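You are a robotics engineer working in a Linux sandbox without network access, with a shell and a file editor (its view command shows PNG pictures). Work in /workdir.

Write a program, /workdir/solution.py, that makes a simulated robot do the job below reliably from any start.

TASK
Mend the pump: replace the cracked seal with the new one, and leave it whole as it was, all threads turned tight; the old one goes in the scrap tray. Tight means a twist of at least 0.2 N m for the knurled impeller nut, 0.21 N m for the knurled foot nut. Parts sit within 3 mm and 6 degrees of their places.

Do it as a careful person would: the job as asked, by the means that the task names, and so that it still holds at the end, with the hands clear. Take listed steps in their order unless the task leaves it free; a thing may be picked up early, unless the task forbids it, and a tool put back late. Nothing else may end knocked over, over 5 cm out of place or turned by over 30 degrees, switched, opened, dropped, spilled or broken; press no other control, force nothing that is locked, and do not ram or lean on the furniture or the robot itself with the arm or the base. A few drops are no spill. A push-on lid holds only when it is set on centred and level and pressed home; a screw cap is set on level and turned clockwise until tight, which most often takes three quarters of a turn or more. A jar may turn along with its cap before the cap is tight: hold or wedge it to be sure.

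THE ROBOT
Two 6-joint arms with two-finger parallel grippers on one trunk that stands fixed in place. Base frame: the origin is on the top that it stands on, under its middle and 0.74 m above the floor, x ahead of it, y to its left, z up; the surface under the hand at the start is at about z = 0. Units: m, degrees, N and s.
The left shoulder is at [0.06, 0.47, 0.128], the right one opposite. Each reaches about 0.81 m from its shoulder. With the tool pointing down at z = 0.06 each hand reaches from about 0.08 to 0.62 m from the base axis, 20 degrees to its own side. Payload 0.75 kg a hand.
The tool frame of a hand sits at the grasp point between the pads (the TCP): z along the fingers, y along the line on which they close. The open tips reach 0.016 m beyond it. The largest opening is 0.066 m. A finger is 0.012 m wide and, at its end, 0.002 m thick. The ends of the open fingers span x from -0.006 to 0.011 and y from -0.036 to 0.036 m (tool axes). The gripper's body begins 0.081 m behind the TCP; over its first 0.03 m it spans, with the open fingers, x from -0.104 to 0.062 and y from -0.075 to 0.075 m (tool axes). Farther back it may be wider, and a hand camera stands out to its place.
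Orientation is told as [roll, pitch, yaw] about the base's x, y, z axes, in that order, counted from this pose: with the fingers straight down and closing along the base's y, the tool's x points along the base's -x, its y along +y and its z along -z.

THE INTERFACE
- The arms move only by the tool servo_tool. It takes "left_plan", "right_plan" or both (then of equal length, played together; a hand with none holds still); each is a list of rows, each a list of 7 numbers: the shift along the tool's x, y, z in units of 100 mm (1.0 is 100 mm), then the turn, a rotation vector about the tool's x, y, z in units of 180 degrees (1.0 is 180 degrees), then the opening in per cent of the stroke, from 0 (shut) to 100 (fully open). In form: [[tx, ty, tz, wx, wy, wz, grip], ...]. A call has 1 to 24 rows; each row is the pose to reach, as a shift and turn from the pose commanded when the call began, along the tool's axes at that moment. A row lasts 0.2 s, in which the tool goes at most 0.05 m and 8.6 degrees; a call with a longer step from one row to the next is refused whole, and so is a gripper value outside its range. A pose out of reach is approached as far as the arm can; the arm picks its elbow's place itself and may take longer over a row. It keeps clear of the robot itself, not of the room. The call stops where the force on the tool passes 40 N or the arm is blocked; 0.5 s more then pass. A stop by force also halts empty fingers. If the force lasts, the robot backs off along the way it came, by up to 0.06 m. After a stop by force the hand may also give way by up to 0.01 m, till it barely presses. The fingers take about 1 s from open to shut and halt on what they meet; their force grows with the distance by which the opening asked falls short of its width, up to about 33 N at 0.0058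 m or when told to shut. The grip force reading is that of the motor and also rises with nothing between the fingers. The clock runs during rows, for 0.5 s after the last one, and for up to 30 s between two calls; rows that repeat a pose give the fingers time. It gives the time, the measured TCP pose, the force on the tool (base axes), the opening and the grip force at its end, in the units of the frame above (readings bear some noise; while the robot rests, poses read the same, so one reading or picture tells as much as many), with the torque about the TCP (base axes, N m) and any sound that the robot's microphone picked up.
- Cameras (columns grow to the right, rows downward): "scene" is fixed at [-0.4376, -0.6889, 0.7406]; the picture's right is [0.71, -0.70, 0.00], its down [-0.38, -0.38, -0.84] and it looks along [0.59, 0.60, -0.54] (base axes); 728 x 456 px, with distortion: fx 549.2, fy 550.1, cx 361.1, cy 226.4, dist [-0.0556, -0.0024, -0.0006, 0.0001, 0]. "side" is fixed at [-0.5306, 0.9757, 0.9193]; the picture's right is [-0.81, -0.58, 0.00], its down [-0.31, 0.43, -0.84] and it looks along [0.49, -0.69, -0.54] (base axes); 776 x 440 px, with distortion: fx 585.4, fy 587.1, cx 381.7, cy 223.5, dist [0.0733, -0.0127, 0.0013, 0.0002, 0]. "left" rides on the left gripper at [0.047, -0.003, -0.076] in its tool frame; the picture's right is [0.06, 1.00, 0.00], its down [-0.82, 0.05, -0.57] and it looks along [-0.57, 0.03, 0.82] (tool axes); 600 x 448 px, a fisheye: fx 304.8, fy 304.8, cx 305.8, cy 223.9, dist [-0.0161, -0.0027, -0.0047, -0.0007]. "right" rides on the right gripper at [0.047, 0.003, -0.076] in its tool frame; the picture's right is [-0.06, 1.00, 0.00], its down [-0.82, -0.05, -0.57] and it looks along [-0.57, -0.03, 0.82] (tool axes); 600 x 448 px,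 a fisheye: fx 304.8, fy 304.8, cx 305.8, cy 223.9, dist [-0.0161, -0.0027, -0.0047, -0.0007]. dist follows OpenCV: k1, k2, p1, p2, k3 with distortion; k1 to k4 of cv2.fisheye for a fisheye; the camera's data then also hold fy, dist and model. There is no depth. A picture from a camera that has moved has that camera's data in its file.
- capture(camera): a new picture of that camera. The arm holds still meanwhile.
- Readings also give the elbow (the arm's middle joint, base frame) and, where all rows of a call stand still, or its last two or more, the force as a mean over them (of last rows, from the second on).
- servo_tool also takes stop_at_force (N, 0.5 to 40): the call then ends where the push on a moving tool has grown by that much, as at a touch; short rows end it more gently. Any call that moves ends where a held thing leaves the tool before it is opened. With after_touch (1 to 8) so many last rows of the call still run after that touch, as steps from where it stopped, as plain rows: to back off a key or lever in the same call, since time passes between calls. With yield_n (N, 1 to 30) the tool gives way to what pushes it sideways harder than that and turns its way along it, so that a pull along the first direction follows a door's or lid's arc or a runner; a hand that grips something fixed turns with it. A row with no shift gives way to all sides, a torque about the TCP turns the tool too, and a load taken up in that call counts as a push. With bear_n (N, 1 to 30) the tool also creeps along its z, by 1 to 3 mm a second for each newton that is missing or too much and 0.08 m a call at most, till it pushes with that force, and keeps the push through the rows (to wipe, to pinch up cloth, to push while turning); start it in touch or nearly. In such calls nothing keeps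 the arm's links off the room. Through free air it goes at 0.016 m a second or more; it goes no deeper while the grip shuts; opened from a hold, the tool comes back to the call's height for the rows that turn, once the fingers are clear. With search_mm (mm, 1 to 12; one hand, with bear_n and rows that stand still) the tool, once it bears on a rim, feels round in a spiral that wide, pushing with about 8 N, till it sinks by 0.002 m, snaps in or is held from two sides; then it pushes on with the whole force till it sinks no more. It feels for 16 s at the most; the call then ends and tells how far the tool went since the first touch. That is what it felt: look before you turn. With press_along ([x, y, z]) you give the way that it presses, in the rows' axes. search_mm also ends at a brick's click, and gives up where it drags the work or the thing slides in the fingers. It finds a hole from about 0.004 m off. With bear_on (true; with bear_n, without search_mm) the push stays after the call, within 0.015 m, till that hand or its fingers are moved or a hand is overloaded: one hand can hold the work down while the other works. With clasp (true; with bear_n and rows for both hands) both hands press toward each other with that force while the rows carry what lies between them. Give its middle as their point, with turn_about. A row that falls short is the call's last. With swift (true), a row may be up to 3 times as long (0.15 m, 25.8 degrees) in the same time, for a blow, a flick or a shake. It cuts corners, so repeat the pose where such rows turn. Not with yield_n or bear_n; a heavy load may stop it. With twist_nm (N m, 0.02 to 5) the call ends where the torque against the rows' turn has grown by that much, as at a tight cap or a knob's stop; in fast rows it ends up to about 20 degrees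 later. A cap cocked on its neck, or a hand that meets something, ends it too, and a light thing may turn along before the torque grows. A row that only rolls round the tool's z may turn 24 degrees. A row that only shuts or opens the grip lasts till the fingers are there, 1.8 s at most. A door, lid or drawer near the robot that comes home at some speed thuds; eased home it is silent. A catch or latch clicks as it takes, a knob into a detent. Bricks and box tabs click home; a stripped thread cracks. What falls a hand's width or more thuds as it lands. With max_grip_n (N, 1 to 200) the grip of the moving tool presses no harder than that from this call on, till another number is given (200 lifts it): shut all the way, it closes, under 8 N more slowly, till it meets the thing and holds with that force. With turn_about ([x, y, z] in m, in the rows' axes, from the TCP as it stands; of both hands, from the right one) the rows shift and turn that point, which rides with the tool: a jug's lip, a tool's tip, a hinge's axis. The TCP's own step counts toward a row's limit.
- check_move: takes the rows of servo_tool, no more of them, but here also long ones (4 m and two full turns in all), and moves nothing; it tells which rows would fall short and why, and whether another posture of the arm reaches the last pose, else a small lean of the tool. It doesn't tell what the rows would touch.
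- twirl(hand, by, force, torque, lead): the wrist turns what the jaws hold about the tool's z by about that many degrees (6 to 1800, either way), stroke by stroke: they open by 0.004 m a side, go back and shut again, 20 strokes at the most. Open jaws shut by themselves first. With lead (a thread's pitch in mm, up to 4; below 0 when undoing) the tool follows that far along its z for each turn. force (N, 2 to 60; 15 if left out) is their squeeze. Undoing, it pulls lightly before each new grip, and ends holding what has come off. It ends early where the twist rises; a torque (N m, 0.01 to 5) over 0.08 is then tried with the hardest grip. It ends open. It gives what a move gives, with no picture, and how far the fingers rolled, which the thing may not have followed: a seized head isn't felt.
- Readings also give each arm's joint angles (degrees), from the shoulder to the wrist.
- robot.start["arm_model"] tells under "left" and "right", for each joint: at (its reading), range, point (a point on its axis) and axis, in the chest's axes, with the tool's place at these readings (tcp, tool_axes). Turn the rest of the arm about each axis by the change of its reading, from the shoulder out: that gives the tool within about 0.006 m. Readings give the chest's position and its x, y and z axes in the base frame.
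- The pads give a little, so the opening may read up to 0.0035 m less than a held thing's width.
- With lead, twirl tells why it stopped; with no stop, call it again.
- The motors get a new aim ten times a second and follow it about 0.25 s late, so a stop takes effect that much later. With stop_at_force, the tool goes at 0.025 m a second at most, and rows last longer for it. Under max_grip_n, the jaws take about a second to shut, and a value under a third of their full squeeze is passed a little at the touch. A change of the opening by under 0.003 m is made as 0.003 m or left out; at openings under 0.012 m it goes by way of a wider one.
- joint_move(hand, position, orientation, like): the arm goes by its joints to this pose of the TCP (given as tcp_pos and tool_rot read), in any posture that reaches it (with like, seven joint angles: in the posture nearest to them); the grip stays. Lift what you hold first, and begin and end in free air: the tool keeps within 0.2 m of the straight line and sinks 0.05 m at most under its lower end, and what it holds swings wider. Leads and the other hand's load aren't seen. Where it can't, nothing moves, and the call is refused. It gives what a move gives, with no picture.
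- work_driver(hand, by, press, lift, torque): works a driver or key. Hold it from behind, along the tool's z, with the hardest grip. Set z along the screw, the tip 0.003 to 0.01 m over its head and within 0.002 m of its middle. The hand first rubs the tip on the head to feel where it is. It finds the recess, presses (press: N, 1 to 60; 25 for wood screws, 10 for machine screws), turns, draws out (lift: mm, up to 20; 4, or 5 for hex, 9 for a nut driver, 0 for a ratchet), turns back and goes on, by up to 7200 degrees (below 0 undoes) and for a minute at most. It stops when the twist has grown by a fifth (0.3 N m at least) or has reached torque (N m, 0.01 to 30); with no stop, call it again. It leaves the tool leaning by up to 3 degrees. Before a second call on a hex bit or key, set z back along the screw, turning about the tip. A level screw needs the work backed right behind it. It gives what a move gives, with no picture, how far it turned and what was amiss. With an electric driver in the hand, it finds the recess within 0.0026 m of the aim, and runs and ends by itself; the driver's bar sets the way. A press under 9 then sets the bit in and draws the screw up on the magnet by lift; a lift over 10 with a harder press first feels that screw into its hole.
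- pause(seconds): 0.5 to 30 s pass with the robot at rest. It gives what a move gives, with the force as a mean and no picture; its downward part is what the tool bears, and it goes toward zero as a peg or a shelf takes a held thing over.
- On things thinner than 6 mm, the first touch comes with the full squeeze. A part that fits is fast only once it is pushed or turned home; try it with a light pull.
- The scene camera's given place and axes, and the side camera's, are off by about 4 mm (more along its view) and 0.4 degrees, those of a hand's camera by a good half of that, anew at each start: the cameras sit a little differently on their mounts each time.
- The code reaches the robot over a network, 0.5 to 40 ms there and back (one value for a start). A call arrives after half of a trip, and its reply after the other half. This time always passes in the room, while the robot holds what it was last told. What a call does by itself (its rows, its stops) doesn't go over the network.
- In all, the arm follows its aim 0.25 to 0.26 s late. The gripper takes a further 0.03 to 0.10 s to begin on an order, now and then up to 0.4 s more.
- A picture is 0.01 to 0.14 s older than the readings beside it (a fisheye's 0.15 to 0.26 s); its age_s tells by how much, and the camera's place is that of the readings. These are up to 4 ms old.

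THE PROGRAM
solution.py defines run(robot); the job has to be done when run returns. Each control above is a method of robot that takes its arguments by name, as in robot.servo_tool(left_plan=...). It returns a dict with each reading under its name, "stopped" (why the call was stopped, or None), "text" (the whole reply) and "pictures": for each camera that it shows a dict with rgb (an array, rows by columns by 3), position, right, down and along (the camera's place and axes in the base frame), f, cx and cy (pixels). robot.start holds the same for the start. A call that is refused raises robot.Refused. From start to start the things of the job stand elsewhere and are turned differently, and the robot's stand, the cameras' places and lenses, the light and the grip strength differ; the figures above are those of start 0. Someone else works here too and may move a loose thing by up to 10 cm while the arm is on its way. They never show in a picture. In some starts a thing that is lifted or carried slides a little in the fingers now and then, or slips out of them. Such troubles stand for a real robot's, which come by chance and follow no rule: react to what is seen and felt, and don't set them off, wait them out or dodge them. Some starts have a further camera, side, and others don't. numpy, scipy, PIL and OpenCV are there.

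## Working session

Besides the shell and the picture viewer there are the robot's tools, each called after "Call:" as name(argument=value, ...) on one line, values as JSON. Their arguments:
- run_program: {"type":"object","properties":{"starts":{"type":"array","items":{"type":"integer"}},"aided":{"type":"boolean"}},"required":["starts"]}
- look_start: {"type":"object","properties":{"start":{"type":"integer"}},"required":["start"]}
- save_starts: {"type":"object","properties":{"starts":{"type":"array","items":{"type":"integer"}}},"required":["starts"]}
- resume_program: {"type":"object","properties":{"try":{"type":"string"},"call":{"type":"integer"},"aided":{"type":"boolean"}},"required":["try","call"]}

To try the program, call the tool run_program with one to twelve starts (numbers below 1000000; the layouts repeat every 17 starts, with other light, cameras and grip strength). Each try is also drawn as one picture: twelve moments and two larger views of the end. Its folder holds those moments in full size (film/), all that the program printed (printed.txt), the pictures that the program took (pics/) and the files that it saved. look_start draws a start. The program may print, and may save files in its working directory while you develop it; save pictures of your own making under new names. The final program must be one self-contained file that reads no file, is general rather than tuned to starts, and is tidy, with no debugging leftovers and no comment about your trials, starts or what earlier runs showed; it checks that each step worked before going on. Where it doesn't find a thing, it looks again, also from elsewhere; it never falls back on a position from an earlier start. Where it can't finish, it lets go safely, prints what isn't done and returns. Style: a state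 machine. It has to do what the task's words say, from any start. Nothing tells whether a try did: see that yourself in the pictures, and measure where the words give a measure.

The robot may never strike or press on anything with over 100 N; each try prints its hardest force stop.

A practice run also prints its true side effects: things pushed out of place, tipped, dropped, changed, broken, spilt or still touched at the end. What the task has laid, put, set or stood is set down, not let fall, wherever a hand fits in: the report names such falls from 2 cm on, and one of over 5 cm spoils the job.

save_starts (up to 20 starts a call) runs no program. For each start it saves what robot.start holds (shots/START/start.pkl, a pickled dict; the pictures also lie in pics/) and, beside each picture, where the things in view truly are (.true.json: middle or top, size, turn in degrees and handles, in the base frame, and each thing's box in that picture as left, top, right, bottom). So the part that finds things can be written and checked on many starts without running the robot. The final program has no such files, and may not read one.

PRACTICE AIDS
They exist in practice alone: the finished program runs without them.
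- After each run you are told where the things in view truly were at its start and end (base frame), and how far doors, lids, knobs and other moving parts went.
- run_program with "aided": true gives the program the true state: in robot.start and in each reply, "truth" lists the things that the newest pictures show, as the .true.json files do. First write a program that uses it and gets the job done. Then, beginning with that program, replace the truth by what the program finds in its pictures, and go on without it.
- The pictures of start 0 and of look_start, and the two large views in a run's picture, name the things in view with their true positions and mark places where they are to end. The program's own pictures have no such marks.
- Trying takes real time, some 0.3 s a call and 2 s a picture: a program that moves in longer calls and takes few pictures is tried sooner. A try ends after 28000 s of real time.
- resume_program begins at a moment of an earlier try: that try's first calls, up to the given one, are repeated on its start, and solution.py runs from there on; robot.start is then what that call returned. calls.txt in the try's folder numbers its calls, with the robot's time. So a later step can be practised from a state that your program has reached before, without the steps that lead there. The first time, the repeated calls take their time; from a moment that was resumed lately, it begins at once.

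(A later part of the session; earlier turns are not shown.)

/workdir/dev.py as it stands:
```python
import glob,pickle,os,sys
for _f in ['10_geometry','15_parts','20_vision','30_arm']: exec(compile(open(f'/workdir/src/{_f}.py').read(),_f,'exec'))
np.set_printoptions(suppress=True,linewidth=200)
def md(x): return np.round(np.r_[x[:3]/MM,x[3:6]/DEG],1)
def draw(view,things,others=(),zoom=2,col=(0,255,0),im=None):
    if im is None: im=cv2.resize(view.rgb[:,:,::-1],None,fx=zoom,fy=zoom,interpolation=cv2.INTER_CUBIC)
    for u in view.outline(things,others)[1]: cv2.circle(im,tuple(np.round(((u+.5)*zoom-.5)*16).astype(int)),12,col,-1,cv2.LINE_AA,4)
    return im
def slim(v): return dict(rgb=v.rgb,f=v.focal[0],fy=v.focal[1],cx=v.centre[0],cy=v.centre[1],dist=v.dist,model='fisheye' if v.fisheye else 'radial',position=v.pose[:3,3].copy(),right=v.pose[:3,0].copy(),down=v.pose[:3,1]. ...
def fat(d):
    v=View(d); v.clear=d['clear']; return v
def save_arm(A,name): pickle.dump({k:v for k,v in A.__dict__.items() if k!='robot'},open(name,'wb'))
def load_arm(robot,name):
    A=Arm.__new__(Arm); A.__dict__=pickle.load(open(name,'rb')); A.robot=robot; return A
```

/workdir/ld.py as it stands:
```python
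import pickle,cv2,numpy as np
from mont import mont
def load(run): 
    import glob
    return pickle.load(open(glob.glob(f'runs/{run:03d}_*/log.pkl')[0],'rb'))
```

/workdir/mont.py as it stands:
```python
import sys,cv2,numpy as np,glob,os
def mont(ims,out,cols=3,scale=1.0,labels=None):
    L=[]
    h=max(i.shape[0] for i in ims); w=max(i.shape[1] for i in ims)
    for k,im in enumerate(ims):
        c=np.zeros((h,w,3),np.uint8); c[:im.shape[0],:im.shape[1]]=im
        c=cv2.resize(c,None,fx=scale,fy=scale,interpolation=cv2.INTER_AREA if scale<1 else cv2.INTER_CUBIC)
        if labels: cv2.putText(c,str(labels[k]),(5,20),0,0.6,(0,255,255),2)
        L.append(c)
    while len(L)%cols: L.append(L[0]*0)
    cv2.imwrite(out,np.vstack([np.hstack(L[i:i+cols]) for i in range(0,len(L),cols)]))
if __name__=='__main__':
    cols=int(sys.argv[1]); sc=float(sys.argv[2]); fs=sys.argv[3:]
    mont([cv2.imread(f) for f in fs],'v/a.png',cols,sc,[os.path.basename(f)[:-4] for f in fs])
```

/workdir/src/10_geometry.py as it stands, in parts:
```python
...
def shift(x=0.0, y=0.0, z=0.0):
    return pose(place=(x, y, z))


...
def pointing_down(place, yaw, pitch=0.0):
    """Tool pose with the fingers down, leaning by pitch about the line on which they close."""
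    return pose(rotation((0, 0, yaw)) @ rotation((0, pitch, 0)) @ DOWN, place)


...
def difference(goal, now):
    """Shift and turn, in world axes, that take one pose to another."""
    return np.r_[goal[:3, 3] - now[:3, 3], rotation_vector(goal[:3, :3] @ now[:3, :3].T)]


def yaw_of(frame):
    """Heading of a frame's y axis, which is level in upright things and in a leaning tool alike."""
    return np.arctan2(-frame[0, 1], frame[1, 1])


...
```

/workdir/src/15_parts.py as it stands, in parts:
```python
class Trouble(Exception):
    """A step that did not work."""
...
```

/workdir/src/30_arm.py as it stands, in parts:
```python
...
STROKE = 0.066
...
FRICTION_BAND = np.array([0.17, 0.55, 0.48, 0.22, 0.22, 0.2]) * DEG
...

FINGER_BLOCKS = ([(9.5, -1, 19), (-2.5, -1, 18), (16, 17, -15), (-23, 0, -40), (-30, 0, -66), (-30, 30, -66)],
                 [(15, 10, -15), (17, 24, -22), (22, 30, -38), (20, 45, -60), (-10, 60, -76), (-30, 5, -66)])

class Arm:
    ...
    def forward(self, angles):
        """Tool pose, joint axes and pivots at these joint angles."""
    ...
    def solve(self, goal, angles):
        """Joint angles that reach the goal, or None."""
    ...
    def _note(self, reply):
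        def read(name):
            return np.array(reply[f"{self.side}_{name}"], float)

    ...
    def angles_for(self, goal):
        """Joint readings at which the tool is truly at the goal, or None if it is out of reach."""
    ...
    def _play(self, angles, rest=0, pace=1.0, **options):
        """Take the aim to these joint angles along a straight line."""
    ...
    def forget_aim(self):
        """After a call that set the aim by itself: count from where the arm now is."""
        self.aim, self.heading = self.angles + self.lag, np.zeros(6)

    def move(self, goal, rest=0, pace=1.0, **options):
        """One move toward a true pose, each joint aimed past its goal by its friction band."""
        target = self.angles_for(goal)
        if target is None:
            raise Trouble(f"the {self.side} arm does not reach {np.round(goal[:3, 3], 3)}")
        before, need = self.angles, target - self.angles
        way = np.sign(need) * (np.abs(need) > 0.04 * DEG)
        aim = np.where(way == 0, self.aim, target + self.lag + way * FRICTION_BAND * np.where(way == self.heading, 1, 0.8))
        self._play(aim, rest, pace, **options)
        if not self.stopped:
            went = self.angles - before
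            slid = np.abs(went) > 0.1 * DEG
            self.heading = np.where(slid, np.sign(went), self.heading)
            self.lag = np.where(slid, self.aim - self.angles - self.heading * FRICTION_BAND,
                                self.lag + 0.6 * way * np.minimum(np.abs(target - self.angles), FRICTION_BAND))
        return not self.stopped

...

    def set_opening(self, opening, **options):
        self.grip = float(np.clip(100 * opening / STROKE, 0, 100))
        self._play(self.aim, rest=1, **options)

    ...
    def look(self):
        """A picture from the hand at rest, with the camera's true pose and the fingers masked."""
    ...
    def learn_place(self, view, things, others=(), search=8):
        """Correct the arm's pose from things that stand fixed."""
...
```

Call:
run_program(starts=[13], aided=true)

```text
start 13: the program ran to its end; ended at 336 s after 79 calls; force stops 0; side effects: none; picture: runs/005_start13/film.png
truly, at the start (base frame, m): new seal middle [0.156, -0.009, 0.007], turned -29.0 degrees; suction plate middle [0.145, 0.1, 0.134], turned -90.0 degrees; strainer basket middle [0.145, 0.1, 0.15], turned -90.0 degrees; stud spacer middle [0.145, 0.166, 0.137], turned -90.0 degrees; stud spacer middle [0.145, 0.034, 0.137], turned -90.0 degrees; knurled foot nut middle [0.145, 0.166, 0.161], turned -90.0 degrees; knurled foot nut middle [0.145, 0.034, 0.161], turned -90.0 degrees; scrap tray top [0.22, -0.16, 0.008], turned -90.0 degrees; drainage pump leaflet middle [0.512, 0.357, 0.133], turned -92.0 degrees; scrap tray middle [0.22, -0.16, 0.022], turned -90.0 degrees
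truly, at the end (base frame, m): new seal middle [0.156, -0.009, 0.007], turned -29.0 degrees; suction plate middle [0.145, 0.1, 0.134], turned -90.0 degrees; strainer basket middle [0.145, 0.1, 0.15], turned -90.0 degrees; stud spacer middle [0.145, 0.166, 0.137], turned -90.0 degrees; stud spacer middle [0.145, 0.034, 0.137], turned -90.0 degrees; knurled foot nut middle [0.145, 0.166, 0.165], turned -101.0 degrees; knurled foot nut middle [0.145, 0.034, 0.161], turned -90.0 degrees; scrap tray top [0.22, -0.16, 0.008], turned -90.0 degrees; scrap tray middle [0.22, -0.16, 0.022], turned -90.0 degrees; drainage pump leaflet middle [0.512, 0.357, 0.133], turned -92.0 degrees
```

```bash
cd /workdir; cat runs/005*/out.txt
```

```text
seat True 0.96875 [-2.4  1.4 -1.2  0.1 -0.2  0.2]
seat True 0.9791666666666666 [-0.2  0.   0.2  0.1 -0.   0.1]
place True 0.92 374 [-14.6   3.6  -0.1  -0.3   3.5   0.4]
place True 0.89 352 [ 0.7 -0.7  0.1 -0.  -0.   0. ]
place True 0.86 292 [ 0.2  0.2 -0.1 -0.1  0.1  0. ]
place True 0.88 391 [ 0.6 -0.  -0.3 -0.2 -0.  -0. ]
place True 0.89 194 [-1.1  0.4 -0.1  0.   0.1 -0.1]
place True 0.89 378 [ 0.6 -0.6  0.5 -0.1 -0.  -0. ]
[ 0.55237137  0.08003446 -0.03337239 -3.55771411 -0.41023231  0.41184472] [-1.6 -2.4 -0.6  0.2  0.2 -0.1] [-0.00698296 -0.00282726  0.00029507 -0.01527657  0.        ]
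0 [ 1.9 -0.  -1.7  0.1  0.  -0.2]
0 [-0.  -0.4  0.   0.1 -0.1 -0.1]
0 [-0.3  0.1 -2.2  0.1  0.3  0.2]
0 [ 0.2 -0.2 -0.7 -0.1 -0.1 -0.1]
0 [-0.7 -0.6  2.2 -0.2  0.1 -0.1]
1 [ 0.7  1.   0.8 -0.2 -0.4 -0.2]
1 [-0.7 -0.4  0.1 -0.   0.4  0.2]
1 [-0.6  0.4 -0.2  0.1 -0.2  0. ]
1 [ 0.3 -0.7  0.7 -0.2 -0.1 -0.2]
1 [-0.4  1.  -2.   0.2  0.1  0.3]
2 [ 0.8 -1.3  3.1 -0.5 -0.3 -0.2]
2 [-1.2  0.1 -1.1  0.2  0.2 -0.2]
2 [ 1.  -0.7  1.1 -0.1  0.   0.1]
2 [ 0.5  1.2 -1.5  0.1  0.   0.2]
2 [-0.4  0.5 -0.4 -0.  -0.  -0.1]
3 [-0.5 -0.5 -1.7  0.3  0.2 -0.2]
3 [ 0.4 -0.4 -2.9  0.5 -0.3  0.2]
3 [-0.5  0.2 -1.2  0.1  0.3 -0.2]
3 [ 0.5 -1.6  3.7 -0.8 -0.1  0.1]
3 [ 0.6  1.7 -1.7  0.3 -0.1  0.2]
4 [-1.4 -1.   2.1 -0.3  0.  -0. ]
4 [ 1.5  0.9 -0.2  0.1 -0.1  0.4]
4 [ 0.5 -1.4  2.  -0.4 -0.1  0. ]
4 [-0.8  1.5 -2.6  0.5 -0.  -0.4]
4 [-0.3 -0.5  1.4 -0.2  0.4  0.1]
5 [ 0.  -0.8 -0.1  0.  -0.4 -0.1]
5 [-0.4 -0.  -0.4  0.1 -0.   0. ]
5 [ 0.8 -0.4 -3.1 -0.1  0.2  0. ]
5 [ 0.2 -0.1  0.5 -0.  -0.   0.1]
5 [ 0.   0.2 -0.6  0.1  0.1  0. ]
place True 0.88 306 [-0.1  0.2 -0.1 -0.   0.  -0. ]
True [ 0.2 -0.   0.8  0.1 -0.4  0.1]
closed 0.0266 [ 0.5 -0.   0.5 -0.  -0.4  0.1] [0.4 0.  6.3]
['t: 135.5', 'left_tcp_pos: [0.1394, 0.1699, 0.1767]', 'left_tool_rot: [-2.0, 3.1, -30.6]', 'left_contact_force: [2.2, -3.5, 2.3]', 'left_mean force: [1.17, -3.03, 1.71]', 'left_torque: [0.2, 0.15, 0.0]', 'left_grip_width: 0.0659', 'left_grasp_force: 0.0', 'left_joint angles: [72.9, -7.7, 0.0, 108.6, 3.6, 80.0, 41.6]', 'left_elbow: [0.0659, 0.452, 0.433]', 'fingers rolled: -360.0', 'strokes: 5']
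[-0.7 -0.1  2.4  0.6 -0.1 57.8]
['t: 204.8', 'left_tcp_pos: [0.1401, 0.1678, 0.1746]', 'left_tool_rot: [3.7, 1.8, 62.6]', 'left_contact_force: [-0.4, 1.7, -1.1]', 'left_mean force: [-0.37, 1.05, -1.37]', 'left_torque: [-0.24, -0.18, 0.01]', 'left_grip_width: 0.0659', 'left_grasp_force: 0.0', 'left_joint angles: [72.7, -6.9, 0.0, 108.3, 4.0, 79.9, 134.5]', 'left_elbow: [0.0669, 0.4481, 0.4329]', 'fingers rolled: -360.0', 'strokes: 4']
[ -0.   -2.2   0.2   1.1  -0.9 150.9]
['t: 268.8', 'left_tcp_pos: [0.1406, 0.169, 0.1723]', 'left_tool_rot: [4.6, -0.5, 104.2]', 'left_contact_force: [0.5, -2.1, 1.0]', 'left_mean force: [1.12, -2.83, 0.91]', 'left_torque: [0.17, 0.1, -0.01]', 'left_grip_width: 0.0659', 'left_grasp_force: 0.2', 'left_joint angles: [72.1, -7.4, 0.0, 109.3, 4.7, 78.9, 175.3]', 'left_elbow: [0.0661, 0.4511, 0.4328]', 'fingers rolled: -201.0', 'strokes: 3']
[   0.4   -0.9   -2.2   -1.7    0.4 -167.5]
['t: 334.5', 'left_tcp_pos: [0.1408, 0.1702, 0.1704]', 'left_tool_rot: [4.0, 2.2, 71.7]', 'left_contact_force: [-2.0, 3.9, -3.2]', 'left_mean force: [-1.81, 4.29, -2.34]', 'left_torque: [-0.24, -0.22, 0.04]', 'left_grip_width: 0.0659', 'left_grasp_force: 0.2', 'left_joint angles: [72.0, -7.6, 0.0, 109.9, 4.6, 78.3, 142.6]', 'left_elbow: [0.0658, 0.452, 0.4329]', 'fingers rolled: -155.0', 'strokes: 2']
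[  0.6   0.3  -4.1   1.5   0.3 159.9]
```

```bash
cd /workdir; ls -l --time-style=full-iso runs/005*/solution.py runs/005*/log.pkl runs/005*/film.png solution.py| cut -c30-; tail -12 runs/005*/calls.txt | tr '\n' ';'; cat > e7.py <<'EOF'
from ld import *
from dev import *
log=load(5); ims=[]
for l in log[6:9]+log[-1:]:
    v=fat(l[1]); im=v.rgb[:,:,::-1].copy(); c,_=cv2.findContours(v.clear,cv2.RETR_LIST,cv2.CHAIN_APPROX_NONE); cv2.drawContours(im,c,-1,(255,0,255),1); ims.append(im)
mont(ims,'v/a.png',2,1.2)
EOF
python3 e7.py
```

```text
5770 1970-01-01 00:00:00.000000000 +0000 runs/005_start13/film.png
6341 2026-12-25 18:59:28.948148497 +0000 runs/005_start13/log.pkl
2114 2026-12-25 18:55:53.907647940 +0000 runs/005_start13/solution.py
2114 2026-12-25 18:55:39.104138803 +0000 solution.py
68 135.5 s twirl;69 136.5 s pause;70 136.5 s capture;71 204.8 s twirl;72 205.8 s pause;73 205.9 s capture;74 268.8 s twirl;75 269.9 s pause;76 269.9 s capture;77 334.5 s twirl;78 335.5 s pause;79 335.5 s capture;
```

View /workdir/v/a.png

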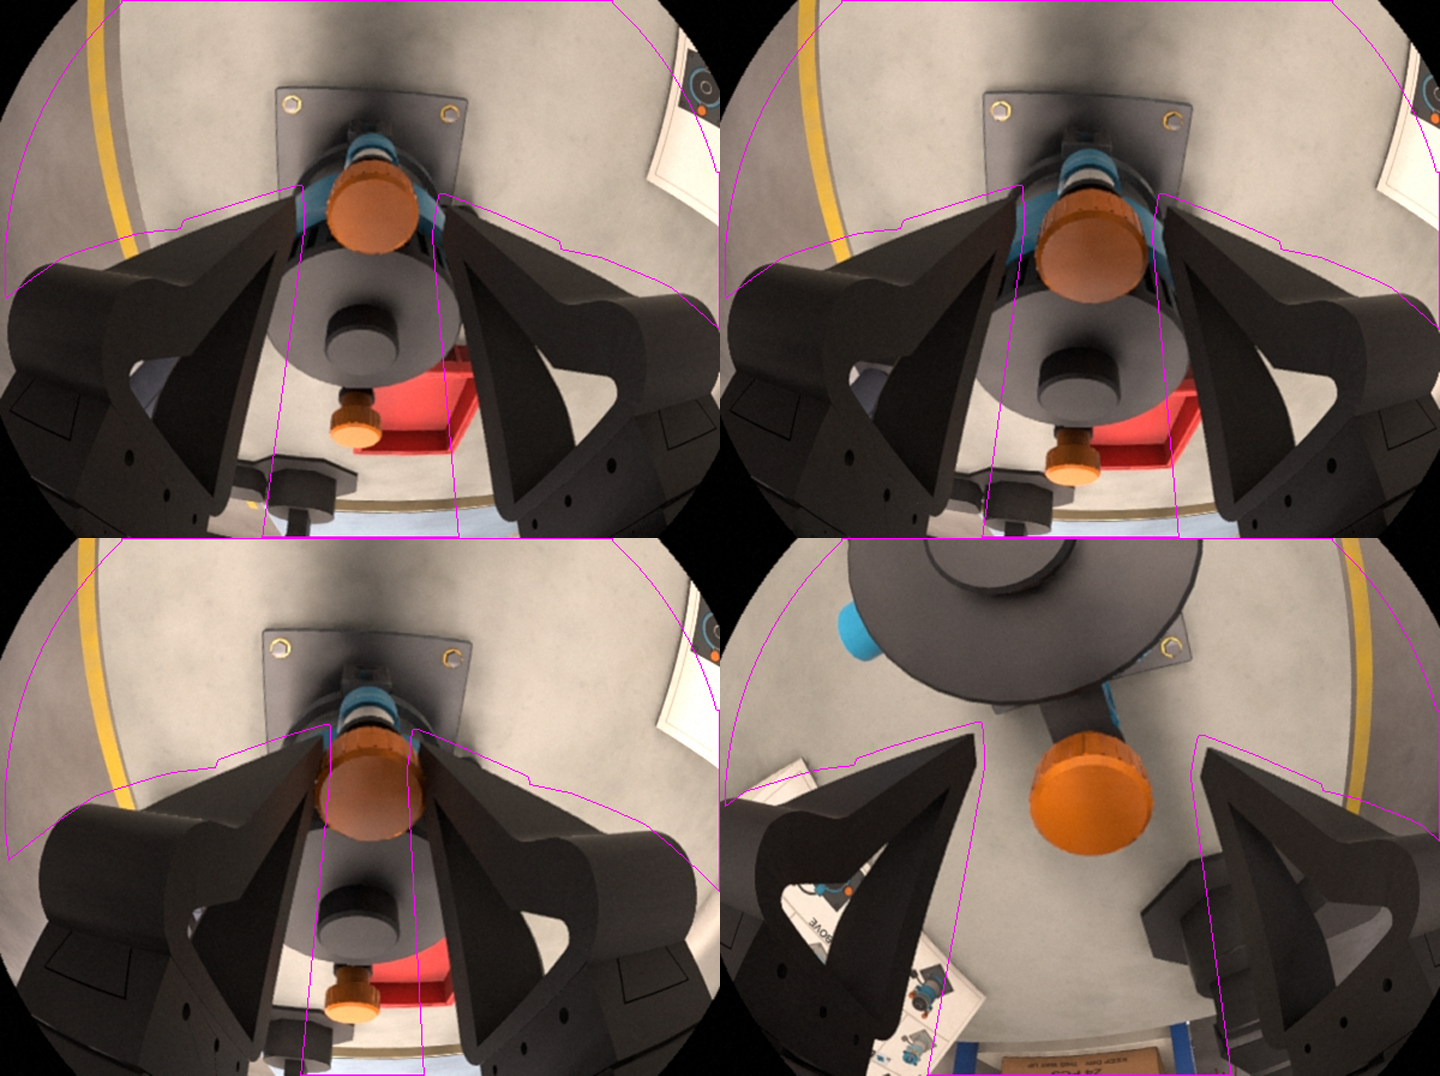

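```bash
cd /workdir; python3 - <<'EOF'
s=open('src/30_arm.py').read()
s=s.replace("(-23, 0, -40), (-30, 0, -66), (-30, 30, -66)]","(-22, 5, -40), (-32, 7, -66), (-30, 30, -66)]").replace("(-30, 5, -66)])","(-30, 8, -66)])")
old=s[s.index("    def move(self, goal"):s.index("    def set_opening")]
new='''    def _drive(self, target, rest=0, pace=1.0, **options):
        """Move to these joint angles, each joint aimed past its own by its friction band."""
        before, need = self.angles, target - self.angles
        way = np.sign(need) * (np.abs(need) > 0.04 * DEG)
        slack = FRICTION_BAND * np.where((way == self.heading) | (np.abs(need) > DEG), 1, 0.6)
        self._play(np.where(way == 0, self.aim, target + self.lag + way * slack), rest, pace, **options)
        if not self.stopped:
            slid = way * (self.angles - before) > 0.12 * DEG
            self.heading = np.where(slid, way, self.heading)
            self.lag = np.where(slid, self.aim - self.angles - way * FRICTION_BAND,
                                self.lag + 0.7 * way * np.clip(way * (target - self.angles), 0, FRICTION_BAND))
        return not self.stopped

    def move(self, goal, **options):
        target = self.angles_for(goal)
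        if target is None:
            raise Trouble(f"the {self.side} arm does not reach {np.round(goal[:3, 3], 3)}")
        return self._drive(target, **options)

    def settle(self, goal, across=0.4 * MM, along=1.5 * MM, turn=0.8 * DEG, tries=6):
        """Move until the tool is within these bounds of the goal; the light wrist joints do the last bit."""
        for attempt in range(tries + 1):
            miss = difference(goal, self.tool)
            near = abs(miss[2]) < along and np.linalg.norm(miss[3:]) < turn
            if near and np.hypot(*miss[:2]) < across:
                return True
            if attempt == tries:
                return False
            if (near or attempt >= tries - 2) and np.hypot(*miss[:2]) < 3 * MM:
                tool, axes, pivots = self.forward(self.angles)
                rate = np.c_[np.cross(axes, tool[:3, 3] - pivots), axes].T
                self._drive(self.angles + np.r_[0, 0, 0, np.linalg.solve(rate[[0, 1, 5], 3:], miss[[0, 1, 5]])], rest=1)
            else:
                self.move(goal, rest=1)

    def roll(self, angle, sink=0.0, step=23 * DEG, before=(), after=(), **options):
        """Roll about the fingers' axis while sinking along it; before and after list openings to pass through."""
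        count = int(abs(angle) / step) + 1
        rows = []
        for opening in before:
            self.grip = 100 * opening / STROKE
            rows.append([0.0] * 6 + [self.grip])
        for part in np.arange(1, count + 1) / count:
            rows.append([0.0, 0.0, float(10 * sink * part), 0.0, 0.0, float(angle * part / np.pi), self.grip])
        for opening in after:
            self.grip = 100 * opening / STROKE
            rows.append(rows[-1][:6] + [self.grip])
        self._note(self.robot.servo_tool(**{f"{self.side}_plan": rows}, **options))
        rolled = self.aim + np.r_[np.zeros(5), angle * np.sign(self.axes[5] @ self.home[:3, 2])]
        aim = self.solve(self.forward(rolled)[0] @ shift(z=sink), rolled)
        if self.stopped or aim is None:
            self.forget_aim()
        else:
            self.aim = aim

'''
s=s.replace(old,new)
open('src/30_arm.py','w').write(s)
EOF
cat > solution.py <<'EOF'
exec(open('/workdir/dev.py').read())
def run(robot):
    L=load_arm(robot,'/workdir/runs/005_start13/L.pkl'); log=[]; P=shift(.145,.1,0); out=open('out.txt','w')
    def pr(*a): print(*a,file=out,flush=True)
    def st(tag): pr(tag,L.text.split('\n')[0],'pos',np.round((L.tool[:3,3]-[.145,.166,0])/MM,1),'q6',round(L.angles[5]/DEG),'w',L.opening,'F',L.force,'T',L.torque,L.stopped,[x for x in L.text.split('\n') if 'ound' in x])
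    L.set_opening(0.036); L.roll((L.angles[5]+160*DEG)); st('back')
    z=0.178
    for k in range(10):
        G=pointing_down((.145,.166,z),yaw_of(L.tool)); L.settle(G,across=1*MM,tries=3); st('set')
        L.roll(-320*DEG,-1.2*MM,before=[0]); st('turned'); z+=0.0012
        z0=L.tool[2,3]; G=shift(z=0.005)@L.tool; L.move(G,rest=1); st('pull')
        if L.tool[2,3]-z0>0.003:
            L.move(shift(z=0.006)@L.tool,rest=1); st('pull2')
            if L.tool[2,3]-z0>0.008: break
        L.move(shift(z=z0-L.tool[2,3])@L.tool)
        L.roll(320*DEG,before=[0.036]); st('back')
    v=L.look(); log.append(('tw',slim(v),L.tool,L.opening))
    L.move(pointing_down((.145,.166,.23),yaw_of(L.tool)))
    L.move(pointing_down((.145,.186,.23),-90*DEG))
    v=L.look(); log.append(('tw',slim(v),L.tool,L.opening))
    pickle.dump(log,open('log.pkl','wb')); save_arm(L,'L.pkl')
EOF
```

```text
(no output)
```

Call:
resume_program(try="runs/005_start13", call=79, aided=true)

```text
start 13: the program ran to its end; ended at 392 s after 34 calls; force stops 0; side effects: rp foot0 is still touched; picture: runs/006_start13/film.png
truly, at the start (base frame, m): new seal middle [0.156, -0.009, 0.007], turned -29.0 degrees; suction plate middle [0.145, 0.1, 0.134], turned -90.0 degrees; strainer basket middle [0.145, 0.1, 0.15], turned -90.0 degrees; stud spacer middle [0.145, 0.166, 0.137], turned -90.0 degrees; stud spacer middle [0.145, 0.034, 0.137], turned -90.0 degrees; knurled foot nut middle [0.145, 0.166, 0.161], turned -90.0 degrees; knurled foot nut middle [0.145, 0.034, 0.161], turned -90.0 degrees; scrap tray top [0.22, -0.16, 0.008], turned -90.0 degrees; drainage pump leaflet middle [0.512, 0.357, 0.133], turned -92.0 degrees; scrap tray middle [0.22, -0.16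, 0.022], turned -90.0 degrees
truly, at the end (base frame, m): new seal middle [0.156, -0.009, 0.007], turned -29.0 degrees; suction plate middle [0.145, 0.1, 0.134], turned -90.0 degrees; strainer basket middle [0.144, 0.1, 0.15], turned -90.0 degrees; stud spacer middle [0.145, 0.166, 0.137], turned -90.0 degrees; stud spacer middle [0.145, 0.034, 0.137], turned -90.0 degrees; knurled foot nut middle [0.144, 0.189, 0.215], turned -82.0 degrees; knurled foot nut middle [0.145, 0.034, 0.161], turned -90.0 degrees; scrap tray top [0.22, -0.16, 0.008], turned -90.0 degrees; scrap tray middle [0.22, -0.16, 0.022], turned -90.0 degrees; drainage pump leaflet middle [0.512, 0.357, 0.133], turned -92.0 degrees
```

```bash
cd /workdir; cat runs/006*/out.txt
```

```text
back t: 340.2 pos [  2.6   0.6 170. ] q6 -160 w 0.0359 F [0.1 0.4 0.1] T [-0.04 -0.13  0.  ] None []
set t: 342.1 pos [  0.    0.  177.1] q6 -159 w 0.0359 F [ 0.1 -0.4 -5.5] T [-0.21 -0.2  -0.03] None []
turned t: 345.8 pos [  0.6   0.3 178.4] q6 161 w 0.0259 F [ 2.  -1.8  0.6] T [-0.3  0.   0. ] None []
pull t: 346.8 pos [  0.6   0.3 178.4] q6 161 w 0.0259 F [ -1.    2.1 -15.6] T [-0.46 -0.13 -0.01] None []
back t: 351.2 pos [ -1.2  -1.2 184.9] q6 -158 w 0.0359 F [ 2.  -7.2  0.7] T [ 0.29  0.09 -0.04] None []
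set t: 354.0 pos [ -0.5  -0.9 181.9] q6 -158 w 0.0359 F [ 2.1 -8.5  1.9] T [ 0.34  0.03 -0.04] None []
turned t: 357.8 pos [  0.6  -0.4 182.8] q6 161 w 0.0266 F [ 1.7 -6.1  0.2] T [-0.01 -0.61 -0.04] None []
pull t: 358.7 pos [  0.5  -0.4 182.9] q6 161 w 0.0266 F [  1.3  -1.8 -19. ] T [-0.38 -0.03  0.  ] None []
back t: 363.2 pos [ -0.3  -1.1 189.9] q6 -158 w 0.0366 F [-0.8 -0.2 -4.2] T [-0.23 -0.08 -0.02] None []
set t: 366.1 pos [ -0.7  -0.1 182.7] q6 -158 w 0.0366 F [-0.4  1.4  2.6] T [0.01 0.11 0.06] None []
turned t: 369.8 pos [  0.4  -0.  183.7] q6 161 w 0.0259 F [-0.3 -1.3  5.4] T [-0.02 -0.01 -0.04] None []
pull t: 370.7 pos [  0.4  -0.  183.9] q6 162 w 0.0259 F [  0.8  -3.2 -19.8] T [-0.23 -0.01  0.05] None []
back t: 375.2 pos [  0.1   0.1 189.9] q6 -158 w 0.0359 F [-0.6  1.3 -4.2] T [-0.24 -0.02  0.01] None []
set t: 378.0 pos [  0.7   0.9 184.2] q6 -158 w 0.0359 F [0.3 1.2 2.6] T [ 0.33 -0.01 -0.02] None []
turned t: 381.8 pos [  0.9   0.2 184.5] q6 162 w 0.0263 F [0.7 0.9 6.7] T [-0.06  0.01 -0.01] None []
pull t: 382.7 pos [  1.   -0.7 189. ] q6 162 w 0.0263 F [ 0.9  0.1 -6. ] T [-0.27 -0.13 -0.02] None []
pull2 t: 383.6 pos [  1.1  -0.9 195. ] q6 162 w 0.0263 F [ 0.3 -1.7 -6.3] T [-0.27 -0.17 -0.01] None []
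```

```bash
cd /workdir; cat > e7.py <<'EOF'
from ld import *
from dev import *
log=load(6); ims=[]
for l in log:
    v=fat(l[1]); ims.append(v.rgb[:300,150:450,::-1].copy())
mont(ims,'v/a.png',2,2)
EOF
python3 e7.py
```

```text
(no output)
```

View /workdir/v/a.png

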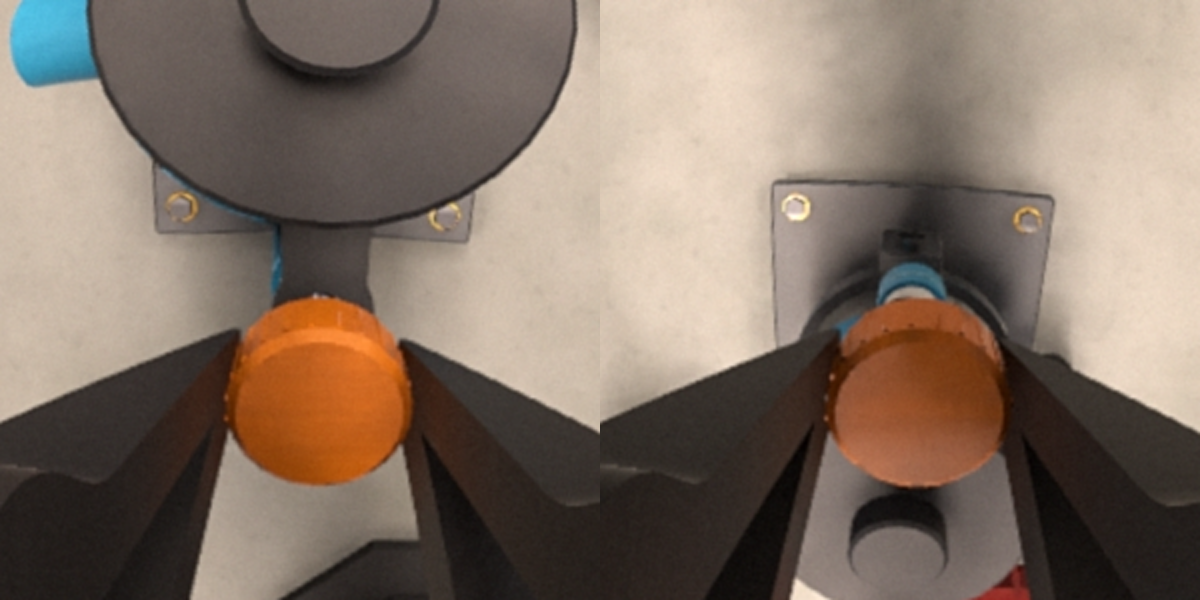

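```bash
cd /workdir; python3 - <<'EOF'
s=open('src/30_arm.py').read()
s=s.replace("def _drive(self, target, rest=0, pace=1.0, **options):","def _drive(self, target, free=True, **options):")
s=s.replace("target + self.lag + way * slack), rest, pace, **options)\n        if not self.stopped:","target + self.lag + way * slack), **options)\n        if free and not self.stopped:")
s=s.replace("    def roll(self","""    def lean(self, offset, **options):
        \"\"\"Shift the aim itself: against something firm, each millimetre adds about 3 N.\"\"\"
        aim = self.solve(shift(*offset) @ self.forward(self.aim)[0], self.aim)
        if aim is not None:
            self._play(aim, **options)

    def roll(self""")
open('src/30_arm.py','w').write(s)
EOF
cat > xp.py <<'EOF'
exec(open('/workdir/dev.py').read())
P=shift(.145,.1,0); out=open('out.txt','w'); log=[]
def pr(*a): print(*a,file=out,flush=True)
def st(L,tag,o=(0,0,0)): pr(tag,L.text.split('\n')[0],'pos',np.round((L.tool[:3,3]-o)/MM,1),'q6',round(L.angles[5]/DEG),'w',L.opening,'F',L.force,'T',L.torque[2],L.stopped or '',*[x for x in L.text.split('\n') if 'ound' in x])
def shot(L,tag,fixed=None,others=()):
    v=L.look()
    if fixed: f,ok=L.learn_place(v,fixed,others); pr('place',tag,ok,round(f.support,2),f.count,md(f.twist))
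    log.append((tag,slim(v),L.tool,L.opening,[t for t in L.robot.capture(camera='scene')['truth']] if 0 else None)); pickle.dump(log,open('log.pkl','wb')); save_arm(L,'L.pkl'); return v
def go(L,p,yaw=-90,pitch=0): L.move(pointing_down(p,yaw*DEG,pitch*DEG))
def up(L,z=0.24): L.move(shift(z=z-L.tool[2,3])@L.tool)
def put(L,x,y,z,w,yaw=-90):
    up(L); go(L,(x,y,.24),yaw); go(L,(x,y,z+.012),yaw); L.settle(pointing_down((x,y,z+.005),yaw*DEG),across=1*MM,tries=2); L.move(pointing_down((x,y,z-.002),yaw*DEG),free=False,rest=1); st(L,'put',(x,y,z)); L.set_opening(w); up(L,z+.05)
def pick(L,x,y,z,w,yaw=-90,above=0.03,**o):
    L.set_opening(w); up(L); go(L,(x,y,.24),yaw); go(L,(x,y,z+above),yaw); L.settle(pointing_down((x,y,z),yaw*DEG),across=.7*MM,along=1*MM,tries=4); L.set_opening(0,**o); st(L,'pick',(x,y,z))
def unscrew(L,x,y,z,w,n=12):
    y0=yaw_of(L.tool)
    L.set_opening(w); up(L); go(L,(x,y,.24)); L.roll(L.angles[5]+160*DEG)
    for k in range(n):
        L.settle(pointing_down((x,y,z),yaw_of(L.tool)),across=1.2*MM,along=2*MM,tries=2)
        L.roll(-320*DEG,-1.2*MM,before=[0]); z+=0.0012; z0=L.tool[2,3]
        if k>=n-9:
            L.lean((0,0,.005)); st(L,'pull',(x,y,z0))
            if L.tool[2,3]-z0>0.002: return
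            L.lean((0,0,-.005))
        else: st(L,'turned',(x,y,z))
        L.roll(320*DEG,before=[w])
EOF
cat > solution.py <<'EOF'
exec(open('/workdir/xp.py').read())
def run(robot):
    L=load_arm(robot,'/workdir/runs/006_start13/L.pkl'); L.lag[:]=0; L.forget_aim()
    B=[(BODY,P)]; S=[(STRAINER,P@shift(z=.13))]; PL=[(PLATE,P@shift(z=.124))]
    put(L,.12,.27,.028,.04); shot(L,'nut on table',B,S+PL)
    unscrew(L,.145,.034,.176,.036,14)
    put(L,.18,.27,.028,.04)
    up(L); go(L,(.145,.16,.23)); shot(L,'no nuts',B+S+PL); go(L,(.11,.1,.23),0); shot(L,'no nuts',B+S+PL)
    pick(L,.145,.1,.173,.042); shot(L,'strainer grip'); up(L,.22); shot(L,'strainer held')
    put(L,.32,.26,.043,.042); shot(L,'strainer on table')
    up(L,.15); go(L,(.32,.33,.15)); shot(L,'strainer on table')
    up(L)
    for p,y in [((.145,.16,.22),-90),((.11,.1,.22),0),((.19,.1,.21),-175),((.145,.23,.19),-90),((.145,.1,.2),-90)]: go(L,p,y); shot(L,'plate',B+PL)
EOF
```

```text
(no output)
```

Call:
resume_program(try="runs/006_start13", call=113)

```text
start 13: the program ran to its end; ended at 535 s after 97 calls; force stops 5, the hardest at 52 N; side effects: none; picture: runs/007_start13/film.png
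truly, at the start (base frame, m): new seal middle [0.156, -0.009, 0.007], turned -29.0 degrees; suction plate middle [0.145, 0.1, 0.134], turned -90.0 degrees; strainer basket middle [0.145, 0.1, 0.15], turned -90.0 degrees; stud spacer middle [0.145, 0.166, 0.137], turned -90.0 degrees; stud spacer middle [0.145, 0.034, 0.137], turned -90.0 degrees; knurled foot nut middle [0.145, 0.166, 0.161], turned -90.0 degrees; knurled foot nut middle [0.145, 0.034, 0.161], turned -90.0 degrees; scrap tray top [0.22, -0.16, 0.008], turned -90.0 degrees; drainage pump leaflet middle [0.512, 0.357, 0.133], turned -92.0 degrees; scrap tray middle [0.22, -0.16, 0.022], turned -90.0 degrees
truly, at the end (base frame, m): new seal middle [0.156, -0.009, 0.007], turned -29.0 degrees; suction plate middle [0.145, 0.1, 0.134], turned -90.0 degrees; strainer basket middle [0.145, 0.1, 0.15], turned -90.0 degrees; stud spacer middle [0.145, 0.166, 0.137], turned -90.0 degrees; stud spacer middle [0.145, 0.034, 0.137], turned -90.0 degrees; knurled foot nut middle [0.123, 0.257, 0.013], turned -76.0 degrees; knurled foot nut middle [0.145, 0.034, 0.161], turned -88.0 degrees; scrap tray top [0.22, -0.16, 0.008], turned -90.0 degrees; scrap tray middle [0.22, -0.16, 0.022], turned -90.0 degrees
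```

```bash
cd /workdir; tail -2 runs/006*/calls.txt; cat runs/007*/out.txt
```

```text
112 391.9 s pause
113 391.9 s capture
put t: 399.1 pos [  3.5 -12.7  16.7] q6 -18 w 0.0259 F [-1.6  0.6 -0.5] T -0.06 stopped in row 2 (left hand): the force on the tool passed its limit at 52 N (the readings are from after the stop); the commanded pose is now the measured one
place nut on table True 0.69 88 [ 0.3 -1.2  1.5 -0.2 -0.1  0. ]
turned t: 414.3 pos [-0.6 -1.4 57.8] q6 161 w 0.0 F [-2.2  6.2 -4.3] T -0.03 
turned t: 424.1 pos [ 0.3  2.1 57.8] q6 162 w 0.0 F [ 0.2  4.9 -2.6] T -0.01 
turned t: 434.0 pos [ 0.6  0.3 57.4] q6 162 w 0.0 F [-0.8  4.8 -3.7] T 0.04 
turned t: 443.8 pos [ 0.8  2.2 59.3] q6 162 w 0.0 F [-2.   8.4 -4. ] T -0.06 
turned t: 453.8 pos [-1.4 -0.  57.7] q6 163 w 0.0 F [-0.6  4.9 -2. ] T 0.04 
pull t: 464.3 pos [0.2 1.1 2.6] q6 164 w 0.0 F [-1.6  9.7 -6.2] T -0.01 
put t: 475.1 pos [-1.5  0.8 -3.5] q6 -32 w 0.0 F [ 0.4 -1.4  5.6] T -0.08 
place no nuts True 0.9 217 [-0.6  1.2 -1.3  0.3 -0.  -0.1]
place no nuts True 0.87 255 [ 0.3 -0.7 -0.4  0.  -0.1 -0. ]
pick t: 496.2 pos [-0.1 -0.1  0.3] q6 -13 w 0.0307 F [-0.9  2.9  5.9] T -0.04 
put t: 506.6 pos [-1.1 -0.1 -2.5] q6 -52 w 0.0 F [ 0.2 -0.5  4.5] T 0.0 
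place plate True 0.85 168 [0.1 0.4 0.2 0.  0.  0.1]
place plate True 0.85 191 [ 0.2 -0.2  0.9 -0.1  0.  -0. ]
place plate True 0.86 181 [-0.1  0.2  0.3  0.1  0.1  0.1]
place plate True 0.75 174 [ 0.5 -0.2 -0.5 -0.1  0.   0.1]
place plate True 0.77 118 [-0.5  0.2  0.3  0.1 -0.  -0. ]
```

```bash
cd /workdir; python3 - <<'EOF'
s=open('src/30_arm.py').read()
s=s.replace("if (near or attempt >= tries - 2) and np.hypot(*miss[:2]) < 3 * MM:","if (near or attempt >= max(tries - 2, 2)) and np.hypot(*miss[:2]) < 3 * MM:")
s=s.replace("self.aim, self.heading = self.angles + self.lag, np.zeros(6)","self.aim, self.heading = self.angles.copy(), np.zeros(6)")
open('src/30_arm.py','w').write(s)
s=open('solution.py').read()
s=s.replace("put(L,.12,.27,","put(L,.31,.08,").replace("put(L,.18,.27,","put(L,.31,.13,").replace("put(L,.32,.26,.043,.042)","put(L,.31,.27,.043,.042)").replace("go(L,(.32,.33,.15))","go(L,(.29,.31,.15))")
open('solution.py','w').write(s)
EOF
```

```text
(no output)
```

Call:
resume_program(try="runs/006_start13", call=113)

```text
start 13: the program ran to its end; ended at 533 s after 94 calls; force stops 0; side effects: none; picture: runs/008_start13/film.png
truly, at the start (base frame, m): new seal middle [0.156, -0.009, 0.007], turned -29.0 degrees; suction plate middle [0.145, 0.1, 0.134], turned -90.0 degrees; strainer basket middle [0.145, 0.1, 0.15], turned -90.0 degrees; stud spacer middle [0.145, 0.166, 0.137], turned -90.0 degrees; stud spacer middle [0.145, 0.034, 0.137], turned -90.0 degrees; knurled foot nut middle [0.145, 0.166, 0.161], turned -90.0 degrees; knurled foot nut middle [0.145, 0.034, 0.161], turned -90.0 degrees; scrap tray top [0.22, -0.16, 0.008], turned -90.0 degrees; drainage pump leaflet middle [0.512, 0.357, 0.133], turned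 -92.0 degrees; scrap tray middle [0.22, -0.16, 0.022], turned -90.0 degrees
truly, at the end (base frame, m): new seal middle [0.156, -0.009, 0.007], turned -29.0 degrees; open impeller middle [0.145, 0.1, 0.122], turned -90.0 degrees; suction plate middle [0.145, 0.1, 0.134], turned -90.0 degrees; strainer basket middle [0.304, 0.272, 0.02], turned -90.0 degrees; stud spacer middle [0.145, 0.166, 0.137], turned -90.0 degrees; stud spacer middle [0.145, 0.034, 0.137], turned -90.0 degrees; knurled foot nut middle [0.31, 0.083, 0.013], turned -75.0 degrees; knurled foot nut middle [0.309, 0.133, 0.013], turned 171.0 degrees; knurled impeller nut middle [0.145, 0.1, 0.141], turned -90.0 degrees; scrap tray top [0.22, -0.16, 0.008], turned -90.0 degrees; scrap tray middle [0.22, -0.16, 0.022], turned -90.0 degrees
```

```bash
cd /workdir; tail -1 runs/008*/calls.txt; cat runs/008*/out.txt
```

```text
207 532.6 s capture
put t: 399.0 pos [ 0.1 -0.3  3.7] q6 -34 w 0.0259 F [ 0.5 -1.3 15.9] T -0.03 
place nut on table True 0.83 30 [-1.8 -1.   1.3 -0.   0.1 -0.1]
turned t: 414.0 pos [1.7 0.  1.4] q6 160 w 0.0266 F [-0.8  3.1 -6.9] T -0.05 
turned t: 422.4 pos [ 1.9  1.1 -2.1] q6 160 w 0.0259 F [ 0.4 -2.5 -0.1] T -0.06 
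turned t: 431.0 pos [ 1.7 -0.1  2.5] q6 161 w 0.0263 F [ 0.2  0.9 -3.8] T 0.01 
turned t: 439.4 pos [1.8 0.5 0.4] q6 161 w 0.0263 F [-0.5  0.3  3.2] T 0.0 
turned t: 447.8 pos [2.  1.5 0.2] q6 161 w 0.0259 F [ 1.9 -6.5  5.2] T -0.06 
pull t: 456.0 pos [1.9 0.9 0.1] q6 162 w 0.0266 F [ -1.6   6.5 -13.2] T 0.01 
pull t: 465.0 pos [0.5 1.6 3.1] q6 162 w 0.0259 F [-0.4  6.1 -5.1] T -0.01 
put t: 474.9 pos [ 0.9  0.1 -1.4] q6 -36 w 0.0259 F [ 1.5 -1.3  9.1] T 0.01 
place no nuts True 0.87 219 [ 1.2 -0.1 -0.1  0.  -0.2  0.1]
place no nuts True 0.81 257 [ 0.3 -0.3 -0.8  0.1 -0.1 -0. ]
pick t: 495.6 pos [ 0.3 -0.1  0.1] q6 -14 w 0.0307 F [0.9 1.6 6.2] T 0.01 
put t: 505.5 pos [ 0.3  1.3 -0.7] q6 -52 w 0.0307 F [0.9 1.2 9.5] T -0.02 
place plate True 0.98 164 [ 0.   0.2  1.  -0.1  0.1  0.1]
place plate True 0.95 192 [-0.2 -0.3  0.1  0.   0.  -0. ]
place plate True 0.96 179 [ 0.4  0.3 -0.3  0.1  0.1  0.1]
place plate True 0.82 155 [ 0.3 -0.5  0.1 -0.2 -0.   0.1]
place plate True 0.96 115 [-0.1  0.6  0.5  0.1 -0.   0. ]
```

```bash
cd /workdir; cat > sh.py <<'EOF'
# usage: sh.py run cols scale x0 x1 y0 y1 idx...
import sys
from ld import *
run,cols,sc,x0,x1,y0,y1=sys.argv[1:8]; log=load(int(run)); idx=list(map(int,sys.argv[8:]))
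print([(i,l[0]) for i,l in enumerate(log)])
mont([log[i][1]['rgb'][int(y0):int(y1),int(x0):int(x1),::-1].copy() for i in idx],'v/a.png',int(cols),float(sc),idx)
EOF
python3 sh.py 8 3 1.6 120 490 0 320 1 4 6 7 8 10
```

```text
[(0, 'nut on table'), (1, 'no nuts'), (2, 'no nuts'), (3, 'strainer grip'), (4, 'strainer held'), (5, 'strainer on table'), (6, 'strainer on table'), (7, 'plate'), (8, 'plate'), (9, 'plate'), (10, 'plate'), (11, 'plate')]
```

View /workdir/v/a.png

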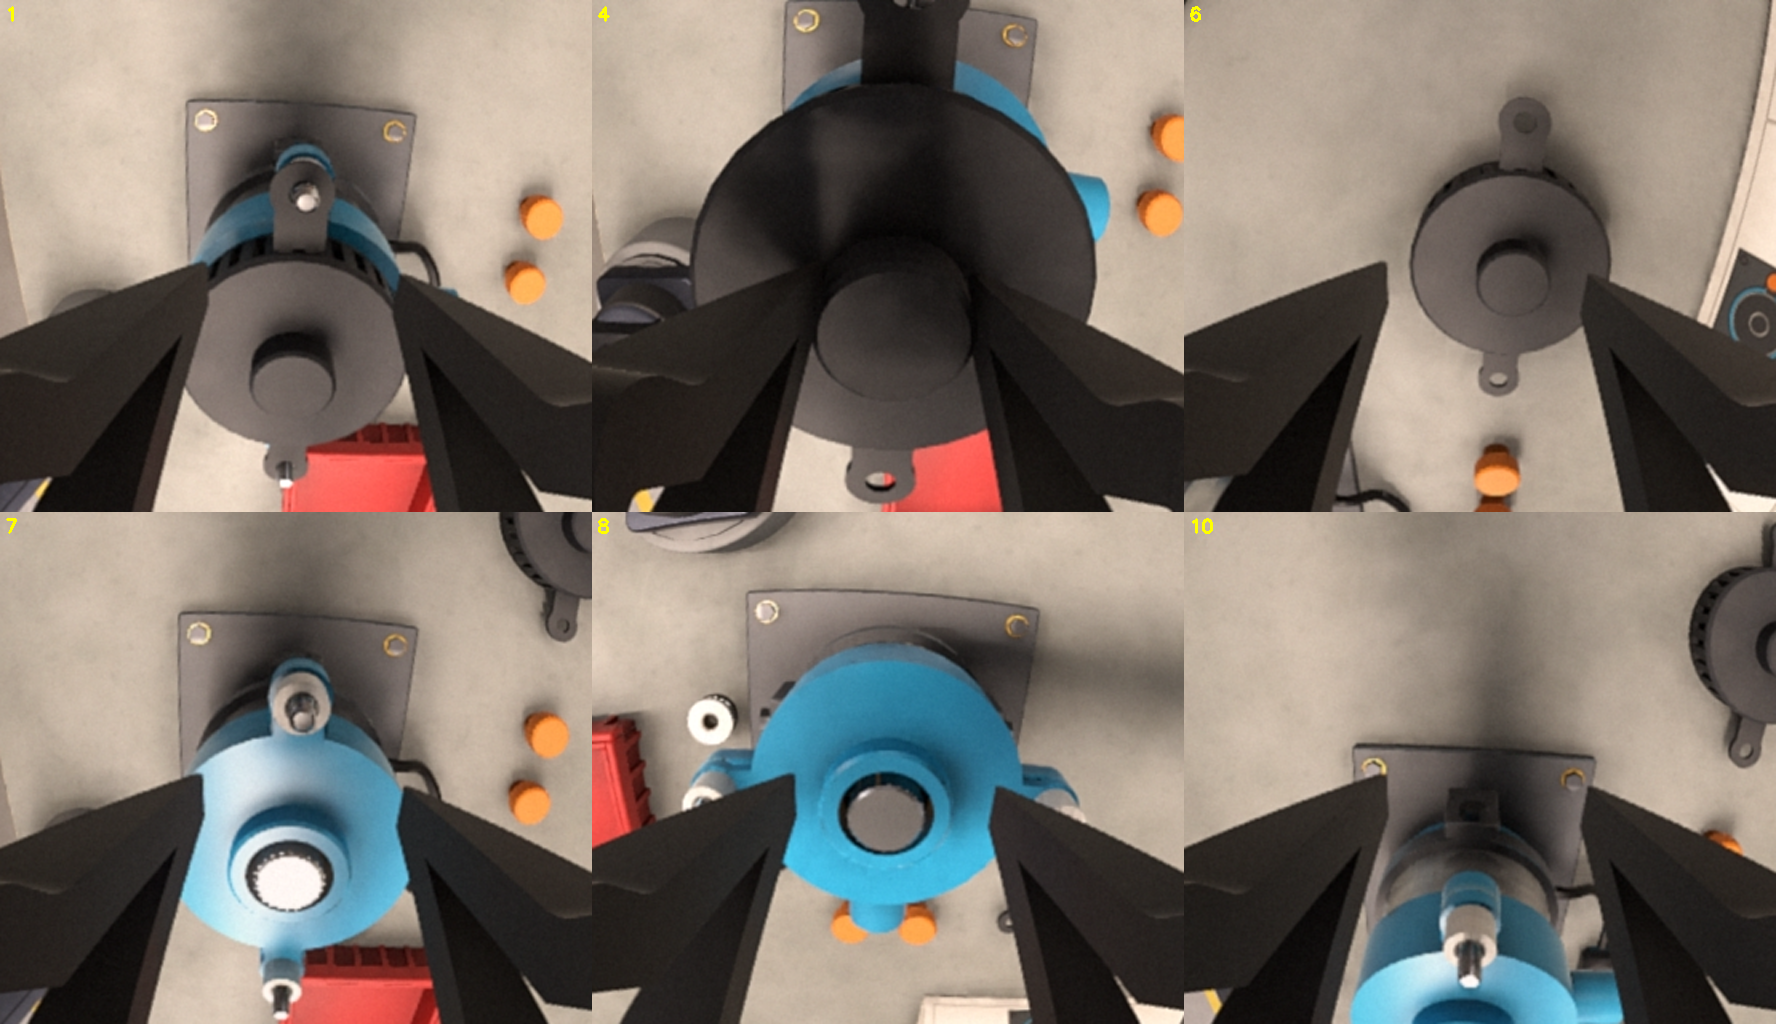

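```bash
cd /workdir; cat > solution.py <<'EOF'
exec(open('/workdir/xp.py').read())
def run(robot):
    L=load_arm(robot,'/workdir/runs/008_start13/L.pkl')
    B=[(BODY,P)]; PL=[(PLATE,P@shift(z=.124))]
    def truth(c='left'):
        for t in robot.capture(camera=c)['truth']:
            if 'impeller' in t['name'] or 'cracked' in t['name']: pr({k:v for k,v in t.items() if k!='box'})
    pick(L,.145,.166,.150,.032); up(L,.2); shot(L,'spacer held'); put(L,.31,.03,.020,.032); shot(L,'spacer on table')
    pick(L,.145,.034,.150,.032); put(L,.31,-.02,.020,.032)
    up(L); go(L,(.145,.16,.21)); shot(L,'plate only',B+PL);go(L,(.11,.1,.22),0); shot(L,'plate only',B+PL)
    pick(L,.145,.1,.150,.054); up(L,.21); shot(L,'plate held')
    put(L,.14,.28,.026,.054,yaw=-178);  shot(L,'plate on table'); up(L,.13); shot(L,'plate on table')
    up(L)
    for p,y in [((.145,.16,.21),-90),((.11,.1,.21),0),((.19,.1,.2),-175),((.145,.22,.19),-90),((.145,.1,.19),-90)]: go(L,p,y); shot(L,'impeller',B)
    truth()
    unscrew(L,.145,.1,.153,.036,9)
    up(L,.2); shot(L,'inut held')
    put(L,.37,.05,.02,.036); shot(L,'inut on table'); up(L)
    for p,y in [((.145,.15,.2),-90),((.11,.1,.2),0),((.19,.1,.2),-175),((.145,.2,.19),-90),((.145,.1,.18),-90)]: go(L,p,y); shot(L,'impeller only',B)
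    truth()
EOF
```

```text
(no output)
```

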